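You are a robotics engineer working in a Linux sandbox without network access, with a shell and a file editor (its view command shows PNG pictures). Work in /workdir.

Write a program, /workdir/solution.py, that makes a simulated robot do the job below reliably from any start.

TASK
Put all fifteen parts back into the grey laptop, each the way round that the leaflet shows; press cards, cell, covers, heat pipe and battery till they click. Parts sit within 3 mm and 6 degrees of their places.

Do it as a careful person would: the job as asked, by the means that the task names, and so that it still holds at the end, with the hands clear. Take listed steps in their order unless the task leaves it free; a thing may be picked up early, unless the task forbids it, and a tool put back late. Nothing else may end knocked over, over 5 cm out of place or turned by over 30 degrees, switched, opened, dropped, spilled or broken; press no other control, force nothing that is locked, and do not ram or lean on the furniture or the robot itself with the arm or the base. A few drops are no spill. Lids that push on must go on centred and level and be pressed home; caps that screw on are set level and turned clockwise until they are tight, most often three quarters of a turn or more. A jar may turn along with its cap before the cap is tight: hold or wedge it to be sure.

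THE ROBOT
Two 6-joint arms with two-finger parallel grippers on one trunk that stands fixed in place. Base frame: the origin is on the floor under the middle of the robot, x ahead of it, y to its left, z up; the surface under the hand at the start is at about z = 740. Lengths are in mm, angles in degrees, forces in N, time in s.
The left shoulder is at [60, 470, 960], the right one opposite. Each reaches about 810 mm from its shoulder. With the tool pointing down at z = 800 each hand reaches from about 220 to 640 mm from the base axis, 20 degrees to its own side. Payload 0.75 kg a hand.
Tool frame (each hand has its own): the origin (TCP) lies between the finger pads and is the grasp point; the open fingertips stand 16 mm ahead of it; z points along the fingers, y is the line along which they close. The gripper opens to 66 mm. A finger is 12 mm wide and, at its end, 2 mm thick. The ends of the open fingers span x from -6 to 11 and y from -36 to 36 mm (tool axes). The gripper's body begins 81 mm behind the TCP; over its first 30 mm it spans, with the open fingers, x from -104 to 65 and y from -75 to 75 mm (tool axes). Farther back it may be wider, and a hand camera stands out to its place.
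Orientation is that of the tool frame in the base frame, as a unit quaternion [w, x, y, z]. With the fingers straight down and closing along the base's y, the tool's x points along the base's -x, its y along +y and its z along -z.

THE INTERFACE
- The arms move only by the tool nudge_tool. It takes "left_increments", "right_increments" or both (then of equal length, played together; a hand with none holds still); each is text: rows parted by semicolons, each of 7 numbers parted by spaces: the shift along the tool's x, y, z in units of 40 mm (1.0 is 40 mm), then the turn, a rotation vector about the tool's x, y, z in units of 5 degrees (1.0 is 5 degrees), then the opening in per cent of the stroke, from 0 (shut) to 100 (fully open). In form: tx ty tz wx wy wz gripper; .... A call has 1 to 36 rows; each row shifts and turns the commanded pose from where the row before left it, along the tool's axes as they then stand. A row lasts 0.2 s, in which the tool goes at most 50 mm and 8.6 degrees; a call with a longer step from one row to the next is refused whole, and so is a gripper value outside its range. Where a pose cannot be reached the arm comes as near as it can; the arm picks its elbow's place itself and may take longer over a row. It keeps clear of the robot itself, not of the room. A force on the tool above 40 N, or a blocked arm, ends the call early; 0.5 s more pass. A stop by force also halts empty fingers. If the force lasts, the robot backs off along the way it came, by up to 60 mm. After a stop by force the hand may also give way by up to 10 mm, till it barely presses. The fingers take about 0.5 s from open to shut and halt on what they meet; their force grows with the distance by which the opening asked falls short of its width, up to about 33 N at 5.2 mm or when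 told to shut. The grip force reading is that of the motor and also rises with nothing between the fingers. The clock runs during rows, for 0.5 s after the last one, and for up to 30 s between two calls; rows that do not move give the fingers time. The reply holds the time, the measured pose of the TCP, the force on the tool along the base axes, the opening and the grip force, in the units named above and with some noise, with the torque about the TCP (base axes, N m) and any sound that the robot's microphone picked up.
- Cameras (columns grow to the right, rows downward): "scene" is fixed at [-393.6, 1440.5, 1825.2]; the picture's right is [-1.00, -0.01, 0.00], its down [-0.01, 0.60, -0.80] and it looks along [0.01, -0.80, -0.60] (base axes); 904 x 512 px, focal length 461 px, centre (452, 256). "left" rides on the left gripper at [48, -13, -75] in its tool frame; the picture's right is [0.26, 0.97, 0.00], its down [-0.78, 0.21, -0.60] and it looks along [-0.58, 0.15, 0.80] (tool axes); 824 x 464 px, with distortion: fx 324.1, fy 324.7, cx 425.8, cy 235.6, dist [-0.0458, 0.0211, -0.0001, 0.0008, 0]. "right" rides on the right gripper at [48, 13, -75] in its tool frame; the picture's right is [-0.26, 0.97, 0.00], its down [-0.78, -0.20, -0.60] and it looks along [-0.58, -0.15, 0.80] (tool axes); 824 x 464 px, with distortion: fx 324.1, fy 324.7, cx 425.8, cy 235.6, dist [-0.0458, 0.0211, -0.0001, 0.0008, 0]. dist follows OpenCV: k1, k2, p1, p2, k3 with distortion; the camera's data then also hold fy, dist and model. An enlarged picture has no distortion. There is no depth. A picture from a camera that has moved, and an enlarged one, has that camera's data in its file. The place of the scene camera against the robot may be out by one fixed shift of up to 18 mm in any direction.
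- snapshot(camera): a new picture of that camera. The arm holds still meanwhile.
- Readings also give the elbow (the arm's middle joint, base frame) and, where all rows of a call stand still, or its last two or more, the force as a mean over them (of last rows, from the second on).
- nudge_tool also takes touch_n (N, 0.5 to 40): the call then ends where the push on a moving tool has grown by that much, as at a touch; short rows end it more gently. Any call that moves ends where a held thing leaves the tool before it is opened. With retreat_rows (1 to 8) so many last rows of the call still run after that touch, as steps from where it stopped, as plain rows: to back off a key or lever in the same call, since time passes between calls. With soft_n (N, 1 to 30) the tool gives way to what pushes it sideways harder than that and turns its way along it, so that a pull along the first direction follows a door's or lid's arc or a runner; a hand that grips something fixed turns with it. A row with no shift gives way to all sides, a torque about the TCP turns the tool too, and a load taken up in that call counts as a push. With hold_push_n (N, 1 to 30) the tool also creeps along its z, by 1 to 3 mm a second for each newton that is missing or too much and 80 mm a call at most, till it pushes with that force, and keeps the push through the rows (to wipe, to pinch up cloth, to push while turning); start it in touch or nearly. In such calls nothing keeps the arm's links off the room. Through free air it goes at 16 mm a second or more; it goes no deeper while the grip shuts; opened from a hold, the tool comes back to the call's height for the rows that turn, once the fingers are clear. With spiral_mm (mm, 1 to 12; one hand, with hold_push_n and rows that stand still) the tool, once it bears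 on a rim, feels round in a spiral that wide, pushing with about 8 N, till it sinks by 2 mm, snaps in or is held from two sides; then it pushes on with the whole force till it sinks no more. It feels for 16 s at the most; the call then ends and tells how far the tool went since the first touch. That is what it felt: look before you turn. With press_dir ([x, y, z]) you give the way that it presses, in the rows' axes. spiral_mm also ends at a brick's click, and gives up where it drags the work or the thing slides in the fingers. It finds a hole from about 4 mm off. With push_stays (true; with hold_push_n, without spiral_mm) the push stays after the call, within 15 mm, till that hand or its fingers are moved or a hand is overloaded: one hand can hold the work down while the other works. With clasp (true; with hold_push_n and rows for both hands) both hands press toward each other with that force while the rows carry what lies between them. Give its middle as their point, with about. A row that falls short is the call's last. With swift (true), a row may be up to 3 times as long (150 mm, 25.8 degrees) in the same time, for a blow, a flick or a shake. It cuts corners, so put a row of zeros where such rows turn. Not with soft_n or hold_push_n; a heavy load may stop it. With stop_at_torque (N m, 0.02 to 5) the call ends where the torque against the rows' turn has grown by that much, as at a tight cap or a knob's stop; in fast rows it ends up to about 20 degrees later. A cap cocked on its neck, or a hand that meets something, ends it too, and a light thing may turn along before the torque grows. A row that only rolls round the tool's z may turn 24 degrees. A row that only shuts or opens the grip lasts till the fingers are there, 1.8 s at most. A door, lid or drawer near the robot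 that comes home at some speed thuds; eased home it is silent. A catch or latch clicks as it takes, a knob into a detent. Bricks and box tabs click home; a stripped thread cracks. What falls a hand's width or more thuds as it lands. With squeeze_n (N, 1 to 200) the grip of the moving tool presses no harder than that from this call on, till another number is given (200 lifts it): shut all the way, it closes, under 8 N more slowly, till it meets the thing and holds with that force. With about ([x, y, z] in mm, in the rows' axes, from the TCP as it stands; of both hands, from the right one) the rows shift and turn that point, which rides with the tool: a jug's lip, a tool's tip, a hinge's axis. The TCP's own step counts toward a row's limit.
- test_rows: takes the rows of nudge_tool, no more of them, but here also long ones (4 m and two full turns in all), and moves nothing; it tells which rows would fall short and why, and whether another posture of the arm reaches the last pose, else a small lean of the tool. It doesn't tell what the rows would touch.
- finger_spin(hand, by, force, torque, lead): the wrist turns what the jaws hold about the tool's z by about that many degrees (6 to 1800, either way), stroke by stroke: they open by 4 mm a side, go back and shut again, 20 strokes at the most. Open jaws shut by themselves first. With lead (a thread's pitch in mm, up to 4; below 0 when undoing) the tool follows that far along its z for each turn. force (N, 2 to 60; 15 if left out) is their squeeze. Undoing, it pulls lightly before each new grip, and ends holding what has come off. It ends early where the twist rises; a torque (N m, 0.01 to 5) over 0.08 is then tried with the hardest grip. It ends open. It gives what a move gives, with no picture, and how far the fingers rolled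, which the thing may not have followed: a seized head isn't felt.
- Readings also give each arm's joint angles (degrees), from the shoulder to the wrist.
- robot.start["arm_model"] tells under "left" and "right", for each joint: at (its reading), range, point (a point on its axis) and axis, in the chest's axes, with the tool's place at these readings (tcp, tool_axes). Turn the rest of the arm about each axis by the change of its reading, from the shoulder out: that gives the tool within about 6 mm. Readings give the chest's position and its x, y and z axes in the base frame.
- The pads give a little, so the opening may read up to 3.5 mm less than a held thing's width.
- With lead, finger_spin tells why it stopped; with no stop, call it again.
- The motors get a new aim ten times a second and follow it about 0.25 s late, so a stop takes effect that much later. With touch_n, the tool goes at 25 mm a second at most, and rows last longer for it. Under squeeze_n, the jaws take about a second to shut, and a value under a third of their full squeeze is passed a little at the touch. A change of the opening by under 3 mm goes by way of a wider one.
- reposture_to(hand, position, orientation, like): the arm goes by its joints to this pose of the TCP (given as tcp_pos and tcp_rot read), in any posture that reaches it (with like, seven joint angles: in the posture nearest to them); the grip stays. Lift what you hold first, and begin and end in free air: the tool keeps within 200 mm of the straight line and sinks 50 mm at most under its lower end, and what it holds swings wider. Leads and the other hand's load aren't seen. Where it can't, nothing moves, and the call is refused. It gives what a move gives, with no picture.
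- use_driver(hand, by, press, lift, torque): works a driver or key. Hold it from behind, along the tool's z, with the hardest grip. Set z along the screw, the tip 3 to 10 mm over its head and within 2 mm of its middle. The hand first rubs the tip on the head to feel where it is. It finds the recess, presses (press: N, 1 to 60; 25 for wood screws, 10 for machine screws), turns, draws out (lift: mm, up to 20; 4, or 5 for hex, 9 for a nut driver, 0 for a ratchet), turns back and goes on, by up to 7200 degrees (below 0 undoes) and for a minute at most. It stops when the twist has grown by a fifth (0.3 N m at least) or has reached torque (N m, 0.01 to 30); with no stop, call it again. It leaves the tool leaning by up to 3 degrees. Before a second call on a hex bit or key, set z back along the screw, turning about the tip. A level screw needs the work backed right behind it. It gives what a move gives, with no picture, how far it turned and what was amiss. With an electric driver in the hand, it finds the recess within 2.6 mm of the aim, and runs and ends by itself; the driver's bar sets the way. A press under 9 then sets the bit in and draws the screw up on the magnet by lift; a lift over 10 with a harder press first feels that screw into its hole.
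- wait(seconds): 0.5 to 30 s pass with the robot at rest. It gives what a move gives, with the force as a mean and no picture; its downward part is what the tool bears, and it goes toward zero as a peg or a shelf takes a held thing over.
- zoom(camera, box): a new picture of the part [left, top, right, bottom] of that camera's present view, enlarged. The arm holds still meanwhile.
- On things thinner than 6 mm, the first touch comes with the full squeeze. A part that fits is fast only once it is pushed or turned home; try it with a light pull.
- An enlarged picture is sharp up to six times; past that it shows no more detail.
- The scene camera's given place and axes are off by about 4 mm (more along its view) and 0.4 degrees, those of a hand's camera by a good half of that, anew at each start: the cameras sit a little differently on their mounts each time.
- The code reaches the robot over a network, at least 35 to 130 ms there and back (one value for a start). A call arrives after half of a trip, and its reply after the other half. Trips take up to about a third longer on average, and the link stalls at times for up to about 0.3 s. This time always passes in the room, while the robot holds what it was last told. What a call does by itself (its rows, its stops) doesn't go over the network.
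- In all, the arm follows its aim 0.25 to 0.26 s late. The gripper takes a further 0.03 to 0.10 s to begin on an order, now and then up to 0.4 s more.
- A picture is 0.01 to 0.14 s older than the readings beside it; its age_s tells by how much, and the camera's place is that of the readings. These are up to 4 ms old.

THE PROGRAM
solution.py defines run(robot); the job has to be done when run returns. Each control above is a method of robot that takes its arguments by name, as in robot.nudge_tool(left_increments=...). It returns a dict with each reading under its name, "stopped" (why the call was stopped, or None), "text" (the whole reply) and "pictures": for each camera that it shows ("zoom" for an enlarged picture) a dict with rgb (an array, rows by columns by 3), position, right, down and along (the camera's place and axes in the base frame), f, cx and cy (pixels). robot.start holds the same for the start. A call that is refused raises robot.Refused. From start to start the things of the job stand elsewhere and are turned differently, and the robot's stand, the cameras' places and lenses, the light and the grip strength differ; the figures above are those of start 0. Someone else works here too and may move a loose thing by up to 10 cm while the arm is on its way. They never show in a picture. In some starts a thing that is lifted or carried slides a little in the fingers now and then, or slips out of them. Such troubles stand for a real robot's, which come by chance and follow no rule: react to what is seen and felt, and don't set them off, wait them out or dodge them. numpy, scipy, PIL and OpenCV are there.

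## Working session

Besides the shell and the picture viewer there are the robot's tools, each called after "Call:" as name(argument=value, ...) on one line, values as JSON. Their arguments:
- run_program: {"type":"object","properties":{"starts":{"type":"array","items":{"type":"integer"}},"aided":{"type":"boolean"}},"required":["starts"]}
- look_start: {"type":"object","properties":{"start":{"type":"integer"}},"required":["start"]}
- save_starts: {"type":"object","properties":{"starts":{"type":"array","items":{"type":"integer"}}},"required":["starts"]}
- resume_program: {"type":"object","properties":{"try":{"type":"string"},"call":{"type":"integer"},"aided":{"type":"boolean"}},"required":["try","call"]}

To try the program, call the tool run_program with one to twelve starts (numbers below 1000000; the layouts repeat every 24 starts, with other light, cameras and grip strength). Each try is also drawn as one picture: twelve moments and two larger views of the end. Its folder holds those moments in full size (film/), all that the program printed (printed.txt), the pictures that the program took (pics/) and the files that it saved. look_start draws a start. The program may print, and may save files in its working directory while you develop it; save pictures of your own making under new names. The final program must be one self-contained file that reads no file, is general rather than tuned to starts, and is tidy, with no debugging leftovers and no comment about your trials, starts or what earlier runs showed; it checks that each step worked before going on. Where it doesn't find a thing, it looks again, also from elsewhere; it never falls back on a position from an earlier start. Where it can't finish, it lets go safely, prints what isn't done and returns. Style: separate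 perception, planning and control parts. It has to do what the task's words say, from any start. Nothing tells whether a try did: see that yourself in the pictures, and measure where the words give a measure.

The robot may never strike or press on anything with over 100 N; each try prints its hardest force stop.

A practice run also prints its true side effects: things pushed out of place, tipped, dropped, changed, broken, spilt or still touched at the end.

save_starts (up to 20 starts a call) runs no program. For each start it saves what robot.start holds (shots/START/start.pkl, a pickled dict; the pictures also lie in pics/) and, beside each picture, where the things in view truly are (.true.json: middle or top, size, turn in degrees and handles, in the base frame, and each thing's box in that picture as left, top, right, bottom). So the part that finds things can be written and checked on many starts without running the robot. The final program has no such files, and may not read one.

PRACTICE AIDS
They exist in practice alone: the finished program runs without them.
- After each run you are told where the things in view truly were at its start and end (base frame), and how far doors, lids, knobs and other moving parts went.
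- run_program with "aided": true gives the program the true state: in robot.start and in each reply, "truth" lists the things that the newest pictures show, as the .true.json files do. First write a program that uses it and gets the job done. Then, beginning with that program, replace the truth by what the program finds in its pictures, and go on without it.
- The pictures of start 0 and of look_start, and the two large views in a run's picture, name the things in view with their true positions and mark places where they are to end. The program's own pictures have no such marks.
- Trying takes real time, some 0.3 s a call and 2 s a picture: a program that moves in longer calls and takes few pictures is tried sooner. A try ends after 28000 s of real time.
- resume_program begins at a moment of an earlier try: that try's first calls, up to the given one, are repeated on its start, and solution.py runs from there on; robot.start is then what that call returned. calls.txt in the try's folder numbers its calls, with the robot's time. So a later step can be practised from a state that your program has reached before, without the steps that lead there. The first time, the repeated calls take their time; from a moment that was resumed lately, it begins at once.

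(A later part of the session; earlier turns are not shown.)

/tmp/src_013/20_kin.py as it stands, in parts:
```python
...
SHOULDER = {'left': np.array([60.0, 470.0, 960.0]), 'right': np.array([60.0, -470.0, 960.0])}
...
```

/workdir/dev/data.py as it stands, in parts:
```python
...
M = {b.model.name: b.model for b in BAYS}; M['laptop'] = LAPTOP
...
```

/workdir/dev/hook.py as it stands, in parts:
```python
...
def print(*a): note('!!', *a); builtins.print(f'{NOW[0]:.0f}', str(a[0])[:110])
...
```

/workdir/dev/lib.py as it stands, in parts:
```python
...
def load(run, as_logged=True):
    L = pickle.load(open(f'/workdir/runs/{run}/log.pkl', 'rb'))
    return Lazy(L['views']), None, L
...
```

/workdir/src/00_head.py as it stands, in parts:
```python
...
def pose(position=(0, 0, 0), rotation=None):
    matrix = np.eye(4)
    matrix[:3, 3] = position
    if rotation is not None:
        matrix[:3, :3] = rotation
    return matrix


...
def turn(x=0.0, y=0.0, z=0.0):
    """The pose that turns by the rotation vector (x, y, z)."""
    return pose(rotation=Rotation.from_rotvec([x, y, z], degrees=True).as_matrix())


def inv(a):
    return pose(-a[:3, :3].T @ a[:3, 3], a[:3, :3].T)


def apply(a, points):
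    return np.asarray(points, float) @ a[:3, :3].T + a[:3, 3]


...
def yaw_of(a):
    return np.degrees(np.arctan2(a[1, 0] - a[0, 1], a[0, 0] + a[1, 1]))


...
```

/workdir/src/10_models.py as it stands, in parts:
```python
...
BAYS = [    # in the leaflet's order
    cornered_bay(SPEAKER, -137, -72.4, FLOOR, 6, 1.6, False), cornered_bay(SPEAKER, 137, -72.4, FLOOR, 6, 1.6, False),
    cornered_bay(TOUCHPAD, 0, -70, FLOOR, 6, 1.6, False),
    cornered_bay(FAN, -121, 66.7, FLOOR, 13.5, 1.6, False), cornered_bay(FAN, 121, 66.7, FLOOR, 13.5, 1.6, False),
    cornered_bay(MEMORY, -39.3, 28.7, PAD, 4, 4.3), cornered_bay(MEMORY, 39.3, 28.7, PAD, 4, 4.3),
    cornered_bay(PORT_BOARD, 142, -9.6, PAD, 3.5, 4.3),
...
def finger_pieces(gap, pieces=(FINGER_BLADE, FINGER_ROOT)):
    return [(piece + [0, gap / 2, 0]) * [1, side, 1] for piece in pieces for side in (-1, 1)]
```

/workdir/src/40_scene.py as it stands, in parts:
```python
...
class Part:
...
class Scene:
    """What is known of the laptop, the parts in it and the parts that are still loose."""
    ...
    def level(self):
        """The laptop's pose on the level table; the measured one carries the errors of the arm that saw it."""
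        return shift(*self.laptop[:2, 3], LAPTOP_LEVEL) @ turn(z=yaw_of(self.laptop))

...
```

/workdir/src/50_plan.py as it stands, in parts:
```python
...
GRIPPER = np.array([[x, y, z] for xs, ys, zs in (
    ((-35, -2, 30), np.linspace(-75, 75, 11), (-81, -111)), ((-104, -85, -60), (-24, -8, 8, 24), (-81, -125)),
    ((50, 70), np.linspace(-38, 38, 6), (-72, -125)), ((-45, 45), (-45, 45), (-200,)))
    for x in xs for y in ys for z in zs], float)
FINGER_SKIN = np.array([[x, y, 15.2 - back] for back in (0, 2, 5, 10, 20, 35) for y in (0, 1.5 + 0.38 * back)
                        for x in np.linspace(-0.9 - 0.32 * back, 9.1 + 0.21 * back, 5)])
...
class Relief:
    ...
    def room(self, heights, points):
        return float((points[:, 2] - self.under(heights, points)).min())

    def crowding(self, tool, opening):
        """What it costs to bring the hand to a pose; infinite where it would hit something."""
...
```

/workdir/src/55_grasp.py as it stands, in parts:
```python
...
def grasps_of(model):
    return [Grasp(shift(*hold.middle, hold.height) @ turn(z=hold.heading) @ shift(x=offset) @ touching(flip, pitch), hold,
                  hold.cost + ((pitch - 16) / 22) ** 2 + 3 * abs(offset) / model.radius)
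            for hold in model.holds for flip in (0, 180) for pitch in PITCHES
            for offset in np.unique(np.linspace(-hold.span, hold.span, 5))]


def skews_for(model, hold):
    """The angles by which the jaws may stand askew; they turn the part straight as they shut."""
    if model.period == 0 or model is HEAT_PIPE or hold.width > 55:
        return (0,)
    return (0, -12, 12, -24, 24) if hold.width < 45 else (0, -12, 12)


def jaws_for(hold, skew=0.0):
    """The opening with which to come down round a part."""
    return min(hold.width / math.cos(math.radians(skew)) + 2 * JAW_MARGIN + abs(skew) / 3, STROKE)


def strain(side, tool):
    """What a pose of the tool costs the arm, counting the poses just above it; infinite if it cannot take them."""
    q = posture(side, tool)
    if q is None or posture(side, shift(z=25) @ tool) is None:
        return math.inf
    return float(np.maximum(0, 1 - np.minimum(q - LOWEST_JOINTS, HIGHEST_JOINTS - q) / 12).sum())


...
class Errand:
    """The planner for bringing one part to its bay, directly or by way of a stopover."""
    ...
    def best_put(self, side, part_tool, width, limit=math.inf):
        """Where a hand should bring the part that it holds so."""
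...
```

View /tmp/a.png

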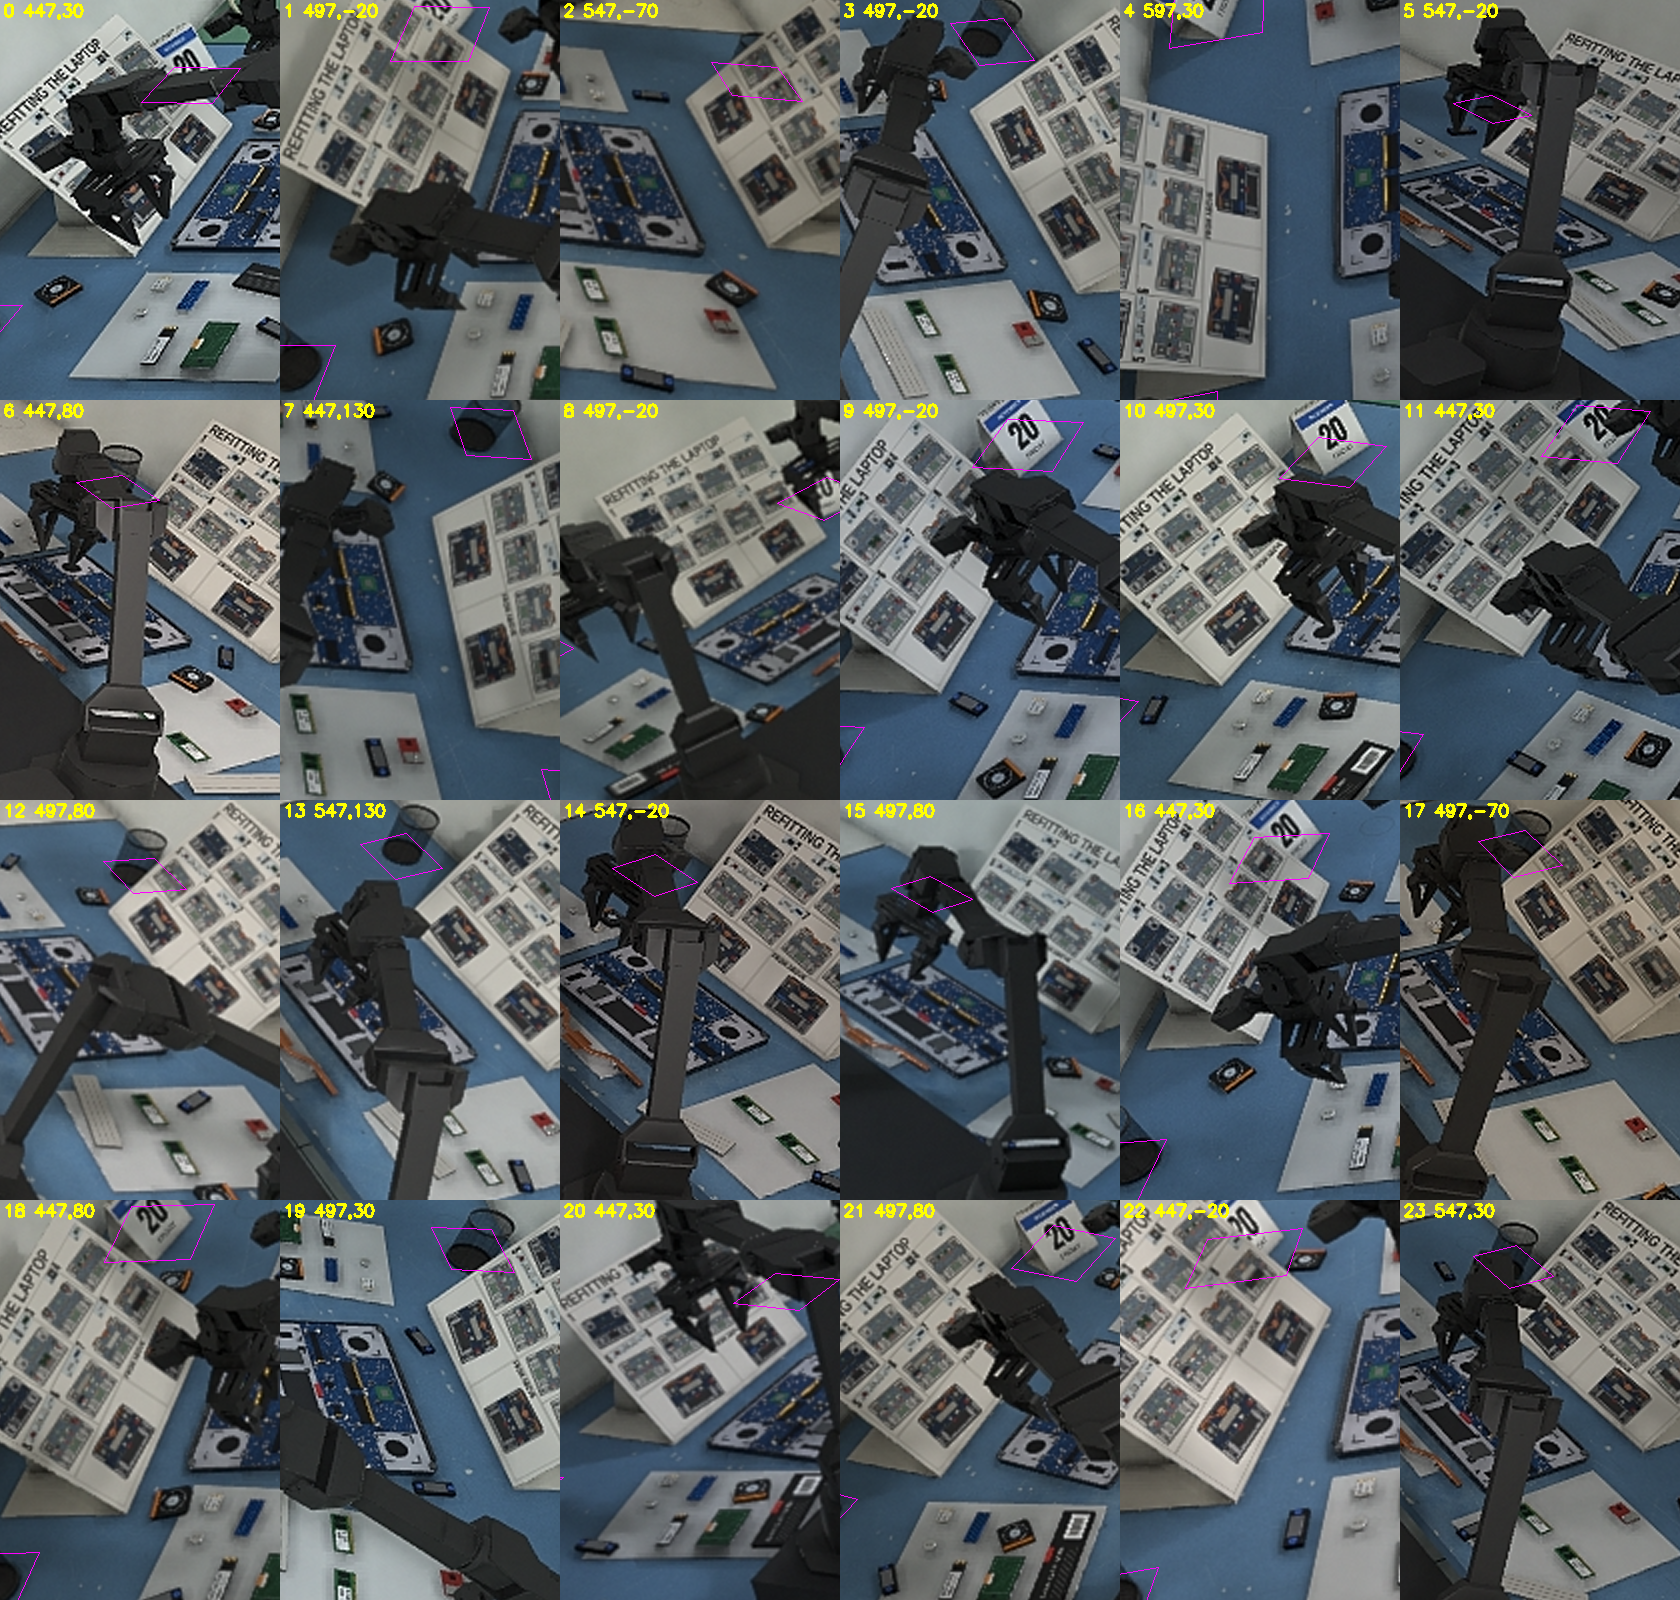

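```bash
cd /workdir && export OMP_NUM_THREADS=1; cat > dev/why.py <<'EOF'
"why.py run bay [occurrence]: why picks are infeasible in the logged state"
exec(open('/workdir/dev/data.py').read())
def scene_of(st):
    s = Scene(st['laptop']); s.leaflet = st['leaflet']; s.loose = [Part(M[n], T) for n, T in st['loose']]; s.seated = {BAYS[k]: T for k, T in st['seated'].items()}; return s
def pitch_of(g): return np.degrees(np.arcsin(g.part_tool[2, 0]))
def explain(sc, part, bay):
    E = Errand(sc, part, bay); print(part.model.name, part.pose[:3, 3].round(), round(yaw_of(part.pose)), 'laptop', sc.level[:2, 3].round(), 'leaflet', (inv(sc.level) @ sc.leaflet)[:2, 3].round())
    rows = []
    for side, g in itertools.product(SHOULDER, grasps_of(part.model)):
        for skew in skews_for(part.model, g.hold):
            tool = E.start @ turn(z=skew) @ g.part_tool
            if strain(side, tool) < math.inf:
                f = E.relief.room(E.relief.near, apply(tool, np.vstack(finger_pieces(jaws_for(g.hold, skew), [FINGER_SKIN])))); b = E.relief.room(E.relief.around, apply(tool, GRIPPER))
                ok = E.relief.crowding(tool, jaws_for(g.hold, skew)) < math.inf
                put = E.best_put(side, g.part_tool, g.hold.width) if ok else None
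                rows.append((-min(b - 3, f + 2.5), f'  {side} w{g.hold.width} heading {yaw_of(tool @ turn(x=180)):.0f} pitch {pitch_of(g):.0f} skew {skew} fingers {f:.1f} body {b:.1f}' + (f' put {put.cost:.1f} {put.final}' if put else '')))
    print(len(rows), 'reachable'); print('\n'.join(r[1] for r in sorted(rows)[:8]))
if __name__ == '__main__':
    for run, b in zip(sys.argv[1::2], sys.argv[2::2]):
        L = pickle.load(open(f'/workdir/runs/{run}/log.pkl', 'rb')); bay = BAYS[int(b)]
        l = [l for l in L['views'] if l['tag'] == int(b) and any(n == bay.model.name for n, T in l['loose'])]
        st = [s for s in L['states'] if int(b) not in s['seated'] and (len(s['seated']) >= int(b) - 1 or s is L['states'][-1])][0]; sc = scene_of(st); print('==', run)
        for p in sc.loose:
            if p.model is bay.model: explain(sc, p, bay)
EOF
python dev/why.py 014_start22 4 014_start18 4 014_start23 4 014_start13 4 014_start13 5 014_start23 0 | cut -c1-150; grep -n "PICK\|!!\|== " runs/014_start13/notes.txt | sed -n 8,50p | cut -c1-170
```

```text
== 014_start22
fan [ 688. -375.  742.] 172 laptop [450. -20.] leaflet [151. 201.]
34 reachable
  right w54 heading -176 pitch -27 skew 12 fingers -15.8 body 9.6
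  right w54 heading 4 pitch 27 skew 12 fingers -15.8 body 2.4
  right w54 heading 4 pitch 38 skew 12 fingers -16.2 body 57.3
  right w54 heading 4 pitch 35 skew 12 fingers -16.3 body 63.4
  right w54 heading -176 pitch -33 skew 12 fingers -16.5 body 24.5
  right w54 heading 4 pitch 32 skew 12 fingers -16.6 body 4.1
  right w54 heading -176 pitch -21 skew 12 fingers -16.5 body -12.2
  right w54 heading -8 pitch 14 skew 0 fingers -25.7 body -10.6
fan [371. 239. 746.] -86 laptop [450. -20.] leaflet [151. 201.]
156 reachable
  left w54 heading -164 pitch -33 skew 12 fingers 19.4 body 37.4 put 5.1 False
  left w54 heading -176 pitch -33 skew 0 fingers 19.4 body 37.4 put 5.1 False
  left w54 heading -74 pitch -33 skew 12 fingers 19.4 body 27.1 put 5.9 False
  left w54 heading -8 pitch -33 skew -12 fingers 19.4 body 33.0 put 5.6 False
  left w54 heading -86 pitch -33 skew 0 fingers 19.4 body 27.1 put 5.9 False
  left w54 heading -98 pitch -33 skew -12 fingers 19.4 body 27.1 put 5.9 False
  left w54 heading 106 pitch -33 skew 12 fingers 19.4 body 37.4 put 5.1 False
  left w54 heading 16 pitch -33 skew 12 fingers 19.4 body 33.0 put 5.6 False
== 014_start18
fan [570. 305. 743.] -85 laptop [445.  74.] leaflet [-36. 185.]
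118 reachable
  left w54 heading -163 pitch -33 skew 12 fingers 17.3 body 24.9 put 6.0 False
  left w54 heading -175 pitch -33 skew 0 fingers 17.3 body 35.2 put 6.0 False
  left w54 heading -97 pitch -33 skew -12 fingers 17.3 body 24.9 put 6.4 False
  left w54 heading 107 pitch -33 skew 12 fingers 17.3 body 35.2 put 5.9 True
  left w54 heading 83 pitch -33 skew -12 fingers 17.3 body 35.2 put 5.9 True
  left w54 heading 95 pitch -33 skew 0 fingers 17.3 body 35.2 put 5.9 True
  left w54 heading -163 pitch -27 skew 12 fingers 17.3 body 35.0 put 6.3 False
  left w54 heading -175 pitch -27 skew 0 fingers 17.3 body 45.3 put 6.3 False
fan [ 709. -201.  743.] 91 laptop [445.  74.] leaflet [-36. 185.]
2 reachable
  right w54 heading 13 pitch 35 skew 12 fingers 17.3 body -67.5
  right w54 heading 13 pitch 38 skew 12 fingers 17.3 body -68.9
== 014_start23
fan [ 757. -313.  742.] -29 laptop [546.  30.] leaflet [-24. 226.]
0 reachable

fan [433. 280. 747.] -93 laptop [546.  30.] leaflet [-24. 226.]
149 reachable
  left w54 heading -105 pitch -33 skew -12 fingers 21.4 body 29.1 put inf False
  left w54 heading -15 pitch -33 skew -12 fingers 21.4 body 34.6 put inf False
  left w54 heading -171 pitch -33 skew 12 fingers 21.4 body 39.3 put inf False
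  left w54 heading -3 pitch -33 skew 0 fingers 21.4 body 34.6 put inf False
  left w54 heading -81 pitch -33 skew 12 fingers 21.4 body 29.1 put inf False
  left w54 heading -93 pitch -33 skew 0 fingers 21.4 body 29.1 put inf False
  left w54 heading 177 pitch -33 skew 0 fingers 21.4 body 39.3 put inf False
  left w54 heading 75 pitch -33 skew -12 fingers 21.4 body 39.4 put inf False
== 014_start13
fan [ 671. -310.  744.] -86 laptop [549. 132.] leaflet [ 25. 220.]
24 reachable
  right w54 heading -164 pitch -33 skew 12 fingers 18.2 body 36.2 put inf False
  right w54 heading -176 pitch -33 skew 0 fingers 18.2 body 36.2 put inf False
  right w54 heading 172 pitch -33 skew -12 fingers 18.2 body 36.2 put inf False
  right w54 heading -164 pitch -27 skew 12 fingers 18.2 body 46.2 put inf False
  right w54 heading -176 pitch -27 skew 0 fingers 18.2 body 46.2 put inf False
  right w54 heading 172 pitch -27 skew -12 fingers 18.2 body 46.2 put inf False
  right w54 heading -8 pitch 27 skew -12 fingers 18.2 body 35.1 put inf False
  right w54 heading 4 pitch 27 skew 0 fingers 18.2 body 35.1 put inf False
fan [452. 412. 743.] 169 laptop [549. 132.] leaflet [ 25. 220.]
123 reachable
  left w54 heading -23 pitch -33 skew -12 fingers 17.4 body 30.5 put 17.0 True
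  left w54 heading 67 pitch -33 skew -12 fingers 17.4 body 35.3 put 22.3 False
  left w54 heading 79 pitch -33 skew 0 fingers 17.4 body 35.3 put 22.3 False
  left w54 heading 91 pitch -33 skew 12 fingers 17.4 body 35.3 put 22.3 False
  left w54 heading -23 pitch -27 skew -12 fingers 17.4 body 40.6 put 17.1 True
  left w54 heading 67 pitch -27 skew -12 fingers 17.4 body 45.4 put 22.3 False
  left w54 heading 79 pitch -27 skew 0 fingers 17.4 body 45.4 put 22.3 False
  left w54 heading 91 pitch -27 skew 12 fingers 17.4 body 45.4 put 22.3 False
== 014_start13
memory module [ 516. -242.  750.] -96 laptop [550. 131.] leaflet [ 25. 220.]
594 reachable
  right w30 heading -108 pitch -33 skew -12 fingers 18.7 body 36.6 put inf False
  right w30 heading -108 pitch -33 skew -12 fingers 18.7 body 36.6 put inf False
  right w30 heading -108 pitch -33 skew -12 fingers 18.7 body 36.6 put inf False
  right w30 heading -108 pitch -33 skew -12 fingers 18.7 body 36.6 put inf False
  right w30 heading -108 pitch -33 skew -12 fingers 18.7 body 36.6 put inf False
  right w30 heading -120 pitch -33 skew -24 fingers 18.7 body 36.6 put inf False
  right w30 heading -120 pitch -33 skew -24 fingers 18.7 body 36.6 put inf False
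  right w30 heading -120 pitch -33 skew -24 fingers 18.7 body 36.6 put inf False
memory module [ 524. -139.  750.] -92 laptop [550. 131.] leaflet [ 25. 220.]
413 reachable
  right w30 heading -104 pitch -33 skew -12 fingers 19.0 body 35.3 put inf False
  right w30 heading -104 pitch -33 skew -12 fingers 19.0 body 35.3 put inf False
  right w30 heading -104 pitch -33 skew -12 fingers 19.0 body 35.3 put inf False
  right w30 heading -104 pitch -33 skew -12 fingers 19.0 body 35.3 put inf False
  right w30 heading -104 pitch -33 skew -12 fingers 19.0 body 35.3 put inf False
  right w30 heading -116 pitch -33 skew -24 fingers 19.0 body 35.3 put inf False
  right w30 heading -116 pitch -33 skew -24 fingers 19.0 body 35.3 put inf False
  right w30 heading -116 pitch -33 skew -24 fingers 19.0 body 35.3 put inf False
== 014_start23
speaker [ 350. -205.  740.] -86 laptop [547.  29.] leaflet [-25. 225.]
638 reachable
  right w24 heading -164 pitch -33 skew 12 fingers 13.9 body 31.9 put 5.3 False
  right w24 heading -164 pitch -33 skew 12 fingers 13.9 body 31.9 put 5.4 False
  right w24 heading -164 pitch -33 skew 12 fingers 13.9 body 31.9 put 5.5 False
  right w24 heading -164 pitch -33 skew 12 fingers 13.9 body 31.9 put 5.6 False
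  right w24 heading -164 pitch -33 skew 12 fingers 13.9 body 31.9 put 5.6 False
  right w24 heading -176 pitch -33 skew 0 fingers 13.9 body 31.9 put 5.3 False
  right w24 heading -176 pitch -33 skew 0 fingers 13.9 body 31.9 put 5.4 False
  right w24 heading -176 pitch -33 skew 0 fingers 13.9 body 31.9 put 5.5 False
speaker [770. 441. 740.] 168 laptop [547.  29.] leaflet [-25. 225.]
0 reachable

64: 206.7 #110 PICK touchpad [454. 512. 744.] left cost 3.3 pitch 14 spin 0 width 54 at [-26.   0.   0.]
87: 246.2 #136 == done 2
88: 246.2 #136 == bay 3 fan state 3
89: 246.2 #136 PICK fan [452. 412. 743.] left cost 0.0 pitch 14 spin 0 width 54 at [0. 2. 5.]
118: 294.3 #171 == done 3
119: 294.3 #171 == bay 4 fan state 4
120: 294.3 #171 !! fan: the fan is out of reach
122: 309.3 #176 !! fan: the fan is out of reach
124: 312.5 #178 !! fan: the fan is out of reach
126: 315.9 #180 !! fan: the fan is out of reach
128: 319.5 #182 !! fan: the fan is out of reach
130: 323.1 #184 !! fan: the fan is out of reach
132: 326.5 #186 !! fan: the fan is out of reach
133: 326.5 #186 == FAILED 4
134: 326.5 #186 == bay 5 memory module state 5
135: 326.5 #186 !! memory module: the memory module is out of reach
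137: 332.9 #188 !! memory module: the memory module is out of reach
139: 337.8 #190 !! memory module: the memory module is out of reach
141: 341.1 #192 !! memory module: the memory module is out of reach
143: 344.3 #194 !! memory module: the memory module is out of reach
145: 347.7 #196 !! memory module: the memory module is out of reach
147: 352.0 #198 !! memory module: the memory module is out of reach
148: 352.0 #198 == FAILED 5
149: 352.0 #198 == bay 6 memory module state 6
157: 394.3 #214 !! memory module: the memory module is out of reach
159: 400.3 #216 !! memory module: the memory module is out of reach
161: 406.0 #218 !! memory module: the memory module is out of reach
163: 411.0 #220 !! memory module: the memory module is out of reach
165: 415.8 #222 !! memory module: the memory module is out of reach
167: 420.6 #224 !! memory module: the memory module is out of reach
169: 425.3 #226 !! memory module: the memory module is out of reach
170: 425.3 #226 == FAILED 6
171: 425.3 #226 == bay 7 port board state 7
172: 425.3 #226 PICK port board [ 675. -202.  750.] right cost 8.2 pitch 38 spin -24 width 30 at [2. 0. 2.]
195: 469.6 #252 PICK port board [478.  -4. 761.] right cost 3.6 pitch 38 spin 0 width 30 at [2. 0. 2.]
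232: 548.1 #314 == done 7
233: 548.1 #314 == bay 8 wireless card state 8
234: 548.1 #314 PICK wireless card [604. 374. 752.] left cost 0.3 pitch 21 spin 0 width 22 at [3. 0. 1.]
259: 586.4 #344 == done 8
260: 586.4 #344 == bay 9 clock cell state 9
261: 586.4 #344 PICK clock cell [606. 440. 752.] left cost 0.0 pitch 14 spin 60 width 20 at [2. 0. 0.]
295: 634.5 #386 == done 9
296: 634.5 #386 == bay 10 drive card state 10
```

```bash
cd /workdir && wc -l src/*.py && cat src/00_head.py src/10_models.py
```

```text
   72 src/00_head.py
  179 src/10_models.py
   49 src/20_kin.py
  258 src/30_vision.py
   64 src/35_calib.py
  186 src/40_scene.py
  128 src/50_plan.py
  179 src/55_grasp.py
  144 src/60_control.py
  358 src/70_job.py
 1617 total
"""Refit the fifteen parts of an opened laptop with a two-armed robot.

Layout: geometry, models, perception, planning, control, the job.
Lengths are in mm and angles in degrees. A pose is a 4x4 matrix; a_b maps frame b into frame a.
"""
import functools
import itertools
import math
from dataclasses import dataclass

import cv2
import numpy as np
import scipy.fft
from scipy.optimize import least_squares
from scipy.spatial.transform import Rotation
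from scipy.stats import qmc


class Trouble(Exception):
    """A step did not work out."""


# ---------------------------------------------------------------- geometry

def pose(position=(0, 0, 0), rotation=None):
    matrix = np.eye(4)
    matrix[:3, 3] = position
    if rotation is not None:
        matrix[:3, :3] = rotation
    return matrix


def shift(x=0.0, y=0.0, z=0.0):
    return pose((x, y, z))


def turn(x=0.0, y=0.0, z=0.0):
    """The pose that turns by the rotation vector (x, y, z)."""
    return pose(rotation=Rotation.from_rotvec([x, y, z], degrees=True).as_matrix())


def inv(a):
    return pose(-a[:3, :3].T @ a[:3, 3], a[:3, :3].T)


def apply(a, points):
    return np.asarray(points, float) @ a[:3, :3].T + a[:3, 3]


def rotvec(a):
    return Rotation.from_matrix(a[:3, :3]).as_rotvec(degrees=True)


def yaw_of(a):
    return np.degrees(np.arctan2(a[1, 0] - a[0, 1], a[0, 0] + a[1, 1]))


def tilt_of(a):
    return np.degrees(np.arccos(np.clip(a[2, 2], -1, 1)))


def levelled(a):
    return shift(*a[:3, 3]) @ turn(z=yaw_of(a))


def wrap(angle, period=360.0):
    return (angle + period / 2) % period - period / 2


def norm(vector):
    return float(np.linalg.norm(vector))


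# ---------------------------------------------------------------- models

BLACK, GREY, PALE, WHITE = (44, 44, 46), (120, 122, 125), (178, 178, 174), (215, 215, 218)
GOLD, ORANGE, RED, COPPER = (180, 155, 75), (205, 135, 48), (168, 58, 54), (182, 116, 74)
GREEN, DARK_GREEN, BLUE, NAVY = (56, 106, 71), (48, 77, 58), (35, 72, 124), (48, 78, 130)


@dataclass
class Prism:
    """An upright piece of one colour with a convex, anticlockwise outline."""
    outline: np.ndarray
    low: float
    high: float
    colour: tuple
    border: str = 'edge'    # or 'line' for a thin pale line round it, or None if it is not to be traced

    def corners(self):
        return np.vstack([np.c_[self.outline, np.full(len(self.outline), z)] for z in (self.high, self.low)])

    def moved(self, by):
        outline = apply(levelled(by), np.c_[self.outline, np.zeros(len(self.outline))])[:, :2]
        return Prism(outline, self.low + by[2, 3], self.high + by[2, 3], self.colour, self.border)


def block(x0, x1, y0, y1, low, high, colour, border='edge'):
    (x0, x1), (y0, y1) = sorted((x0, x1)), sorted((y0, y1))
    return Prism(np.array([[x0, y0], [x1, y0], [x1, y1], [x0, y1]], float), low, high, colour, border)


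def disc(x, y, radius, low, high, colour, border='edge'):
    angles = np.linspace(0, 2 * np.pi, int(8 + 2 * radius), endpoint=False)
    return Prism(np.c_[x + radius * np.cos(angles), y + radius * np.sin(angles)], low, high, colour, border)


def strip(line, width, low, high, colour):
    """The prisms of a band that follows a line of points."""
    line = np.array(line, float)
    steps = np.diff(line, axis=0)
    normals = steps[:, ::-1] * [-1, 1] / np.linalg.norm(steps, axis=1, keepdims=True)
    before, after = np.vstack([normals[:1], normals]), np.vstack([normals, normals[-1:]])
    out = width / 2 * (before + after) / (1 + (before * after).sum(1, keepdims=True))
    return [Prism(np.array([line[k] - out[k], line[k + 1] - out[k + 1], line[k + 1] + out[k + 1], line[k] + out[k]]),
                  low, high, colour) for k in range(len(steps))]


@dataclass
class Hold:
    """Two opposite sides by which a part can be gripped."""
    width: float
    span: float             # how far from their middle
    height: float           # of the fingertips over the part's foot
    heading: float = 0.0    # the direction in which the sides run
    middle: tuple = (0.0, 0.0)
    cost: float = 0.0


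@dataclass(eq=False)
class Model:
    """A thing's shape in its own frame: x to the right and y away as it lies in the laptop, z up from its foot."""
    name: str
    size: tuple
    prisms: list
    holds: tuple = ()
    period: float = 360.0    # the turn after which it looks the same; 0 if it is round
    repeat: tuple = ()       # the step by which a pattern on it repeats

    @property
    def radius(self):
        return math.hypot(*self.size[:2]) / 2


TOUCHPAD = Model('touchpad', (96, 54, 4), [
    block(-48, 48, -27, 27, 0, 2.4, DARK_GREEN), block(-28.6, 28.6, -21.5, 21.5, 2.4, 2.41, DARK_GREEN, 'line'),
    block(-11.2, 11.2, 14.8, 20, 2.4, 3.8, WHITE), block(-9.05, 9.05, 20, 27, 2.4, 3.7, ORANGE),
    block(-38.8, -30.45, -4.15, 4.15, 2.4, 3.2, BLACK)], [Hold(54, 28, -0.8)])
SPEAKER = Model('speaker', (24, 62, 10), [
    block(-11.8, 11.8, -31, 31, 0, 9.6, BLACK), block(-8.05, 8.05, -17.2, 17.2, 9.6, 10.6, GREY),
    *[disc(0, y, 4.25, 9.6, 10.7, (70, 108, 185)) for y in (-25.3, 25.3)]],
    [Hold(24, 12, 4, 90), Hold(62, 0, 4, cost=4)], 180)
FAN = Model('fan', (54, 54, 9), [
    Prism(np.array([[-20, -27], [20, -27], [25, -25], [27, -20], [27, 27], [-27, 27], [-27, -20], [-25, -25]], float),
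          0, 8.8, BLACK),
    block(-25.15, 25.15, 21.5, 26.6, 8.8, 9, ORANGE), disc(0, -2.05, 19.45, 9, 9.1, BLACK, 'line'),
    disc(0, -2.05, 9, 9.1, 9.2, (185, 198, 208))], [Hold(54, 0, 4), Hold(54, 0, 4, 90)])
MEMORY = Model('memory module', (70, 30, 4), [
    block(-35, 35, -15, 15, 0, 2.4, GREEN), block(-34.3, 34.3, 11.2, 15, 2.4, 2.5, GOLD),
    block(-31.2, -21.15, -11, 7.1, 2.4, 3.6, BLACK), block(-18.1, -8.05, -11, 7.1, 2.4, 3.6, BLACK),
    block(-4, 32.25, -11.05, 7, 3.8, 3.9, WHITE)], [Hold(30, 20, -1)])
PORT_BOARD = Model('port board', (44, 30, 8), [
    block(-22, 22, -15, 15, 0, 2.4, RED), block(-16.65, -7.65, -4.5, 4.5, 2.4, 3.4, BLACK),
    *[block(6.5, 21.4, s * 1.05, s * 13.95, 2.4, 8.1, (150, 150, 148)) for s in (-1, 1)]],
    [Hold(30, 6, -1), Hold(44, 0, -1, 90)])
WIRELESS = Model('wireless card', (30, 22, 4), [
    block(-15, 15, -11, 11, 0, 2.4, (190, 186, 172)), block(-12.25, 8.3, -9.3, 9.3, 2.4, 4.2, WHITE),
    block(11.15, 15, -10.1, 10.1, 2.4, 2.5, (182, 170, 125))], [Hold(22, 0, -1), Hold(30, 0, -1, 90)])
CELL = Model('clock cell', (20, 20, 3.2), [disc(0, 0, 10, 0, 3.2, (140, 141, 142))], [Hold(20, 0, -1)], 0)
DRIVE = Model('drive card', (80, 22, 4), [
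    block(-40, 40, -11, 11, 0, 2.4, BLACK), block(-37.05, 15.2, -9.6, 9.6, 3.9, 4, WHITE),
    block(36.5, 40, -10.3, 10.3, 2.4, 2.5, GOLD)], [Hold(22, 10, -1, middle=(-4, 0))])
SHIELD = Model('shield', (160, 40, 8), [
    block(-80, 80, -20, 20, 0, 8, PALE),
    *[disc(6.4 * k, y, 0.9, 8, 8.01, BLACK) for k in range(-11, 12) for y in (-10, 0, 10)]],
    [Hold(40, 50, 3)], 180, (6.4, 0))
SPREADER = Model('heat spreader', (66, 22, 5), [
    block(-33, 33, -11, 11, 0, 5, (10, 35, 80)),
    *[block(-33, 33, y - 1, y + 1, 5, 5.01, BLUE) for y in (-10, -5, 0, 5, 10)]], [Hold(22, 10, 0)], 180, (0, 5))
PIPE_LINE = [(30.2, 0), (40.2, 3), (66.7, 24), (77.7, 27.6), (146, 27.6)]
HEAT_PIPE = Model('heat pipe', (293, 52, 10), [
    block(-22, 22, -18, 18, 0, 3, COPPER),
    *strip([(-x, y) for x, y in PIPE_LINE[::-1]] + PIPE_LINE, 9.7, 4.6, 8.2, COPPER)], [Hold(36, 6, -0.8), Hold(10, 26, 4, cost=1)])
BATTERY = Model('battery', (196, 56, 9), [
    block(-98.4, 98.4, -28, 28, 0, 8.8, BLACK), block(-15.15, 15.15, 18.7, 27.8, 8.8, 9.3, RED),
    block(35.55, 89.65, -21.7, 9.25, 8.8, 8.9, (195, 197, 198))], [Hold(56, 0, 3)])

FLOOR, PAD = -2.3, 1.95
LAPTOP = Model('laptop', (340, 241, 20), [
    block(-165, 165, -112, 112, FLOOR, FLOOR, (190, 190, 200), None),
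    block(-167.1, 167.1, -32.7, 34.5, FLOOR, 0, NAVY), block(-86.6, 86.6, 30, 109.3, FLOOR, 0, NAVY),
    block(-48, 48, -97, -43, FLOOR, FLOOR + 0.1, (62, 62, 64)), block(-15, 15, -39.7, -33.7, FLOOR, 3.6, RED),
    block(-15, 15, 64, 90, 0, 0.5, (55, 135, 85)), block(-8.1, 8.1, 71.3, 82.6, 0.5, 1.1, (160, 162, 168)),
    block(-143, -66.6, -21.65, -9.7, 0, PAD, BLACK), block(-71.1, -66.75, -21.4, -9.9, PAD, PAD + 0.1, GOLD),
    block(33.3, 59.4, -21.65, -9.7, 0, PAD, BLACK), block(54.8, 59.1, -21.4, -9.9, PAD, PAD + 0.1, GOLD),
    disc(-14.1, -15.6, 8.15, 0, PAD, BLACK), block(122, 162, -19.6, 0.5, 0, PAD, BLACK),
    *[prism for s in (-1, 1) for prism in (
        disc(s * 121, 64.85, 18.9, FLOOR, FLOOR + 0.1, BLACK),
        block(s * 129, s * 145, -92, -52, FLOOR, FLOOR + 0.1, BLACK),
        block(s * 62.4, s * 96.9, -92.2, -45.9, FLOOR, 2.4, GREY),
        block(s * 6.35, s * 72.3, 18.65, 38.7, 0, PAD, BLACK),
        block(s * 9.1, s * 69.5, 38.7, 42.7, PAD, PAD + 0.1, GOLD))]])

LAPTOP_RIM = [block(-170, 170, s * 112, s * 120, FLOOR, 11, GREY) for s in (-1, 1)] + [
    block(s * 165, s * 170, -120, 120, FLOOR, 11, GREY) for s in (-1, 1)]
# The room to leave for the pen cup and the calendar that stand behind the laptop.
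NEIGHBOURS = [block(-440, -315, 300, 420, 0, 150, GREY), block(325, 480, 262, 420, 0, 160, GREY)]


@dataclass(eq=False)
class Bay:
    """A part's place in the laptop."""
    model: Model
    seat: np.ndarray        # the pose of the part there, in the laptop's frame
    guides: list            # the posts that stand round it
    clicks: bool = True     # whether a catch takes the part


def corner_guides(x, y, half_x, half_y, length, top):
    return [block(x + a * (half_x - length), x + a * (half_x + 3), y + b * (half_y - length), y + b * (half_y + 3),
                  FLOOR, top, GREY) for a in (-1, 1) for b in (-1, 1)]


def cornered_bay(model, x, y, z, length, top, clicks=True):
    return Bay(model, shift(x, y, z), corner_guides(x, y, model.size[0] / 2, model.size[1] / 2, length, top), clicks)


BAYS = [    # in the leaflet's order
    cornered_bay(SPEAKER, -137, -72.4, FLOOR, 6, 1.6, False), cornered_bay(SPEAKER, 137, -72.4, FLOOR, 6, 1.6, False),
    cornered_bay(TOUCHPAD, 0, -70, FLOOR, 6, 1.6, False),
    cornered_bay(FAN, -121, 66.7, FLOOR, 13.5, 1.6, False), cornered_bay(FAN, 121, 66.7, FLOOR, 13.5, 1.6, False),
    cornered_bay(MEMORY, -39.3, 28.7, PAD, 4, 4.3), cornered_bay(MEMORY, 39.3, 28.7, PAD, 4, 4.3),
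    cornered_bay(PORT_BOARD, 142, -9.6, PAD, 3.5, 4.3),
    cornered_bay(WIRELESS, 46.35, -15.7, PAD, 3.5, 4.3),
    Bay(CELL, shift(-14.1, -15.6, PAD), corner_guides(-14.1, -15.6, 8.5, 6, 1, 4.3)),
    cornered_bay(DRIVE, -104.7, -15.7, PAD, 3.5, 4.3),
    cornered_bay(SHIELD, 0, 28.7, 0, 6, 4),
    Bay(SPREADER, shift(-108.7, -15.7, 6.7), corner_guides(-108.7, -15.7, 25, 12, 2, 9)),
    Bay(HEAT_PIPE, shift(0, 77, PAD), corner_guides(0, 77, 22, 18, 6, 4.5)),
    cornered_bay(BATTERY, 0, -70, 2.6, 9, 6.3)]

STROKE = 66.0
# One finger as two convex pieces, in the tool's frame with the gripper shut.
FINGER_BLADE = np.array([[9.1, 0, 15.1], [9.1, 1.55, 15.3], [-0.9, 0, 15.1], [-0.9, 1.4, 15.3], [20.9, 4.9, -40.7],
                         [20.6, 23, -38.7], [-29.8, 7.4, -75], [-29, 24, -75], [20, 24, -75], [20, 8, -75]])
FINGER_ROOT = np.array([[x, y, z] for y in (6, 22.5) for x, z in
                        ((21, -41), (26.6, -45), (32.6, -51), (35, -59), (32.6, -67), (27.6, -77), (8, -77))])


def finger_pieces(gap, pieces=(FINGER_BLADE, FINGER_ROOT)):
    return [(piece + [0, gap / 2, 0]) * [1, side, 1] for piece in pieces for side in (-1, 1)]
```

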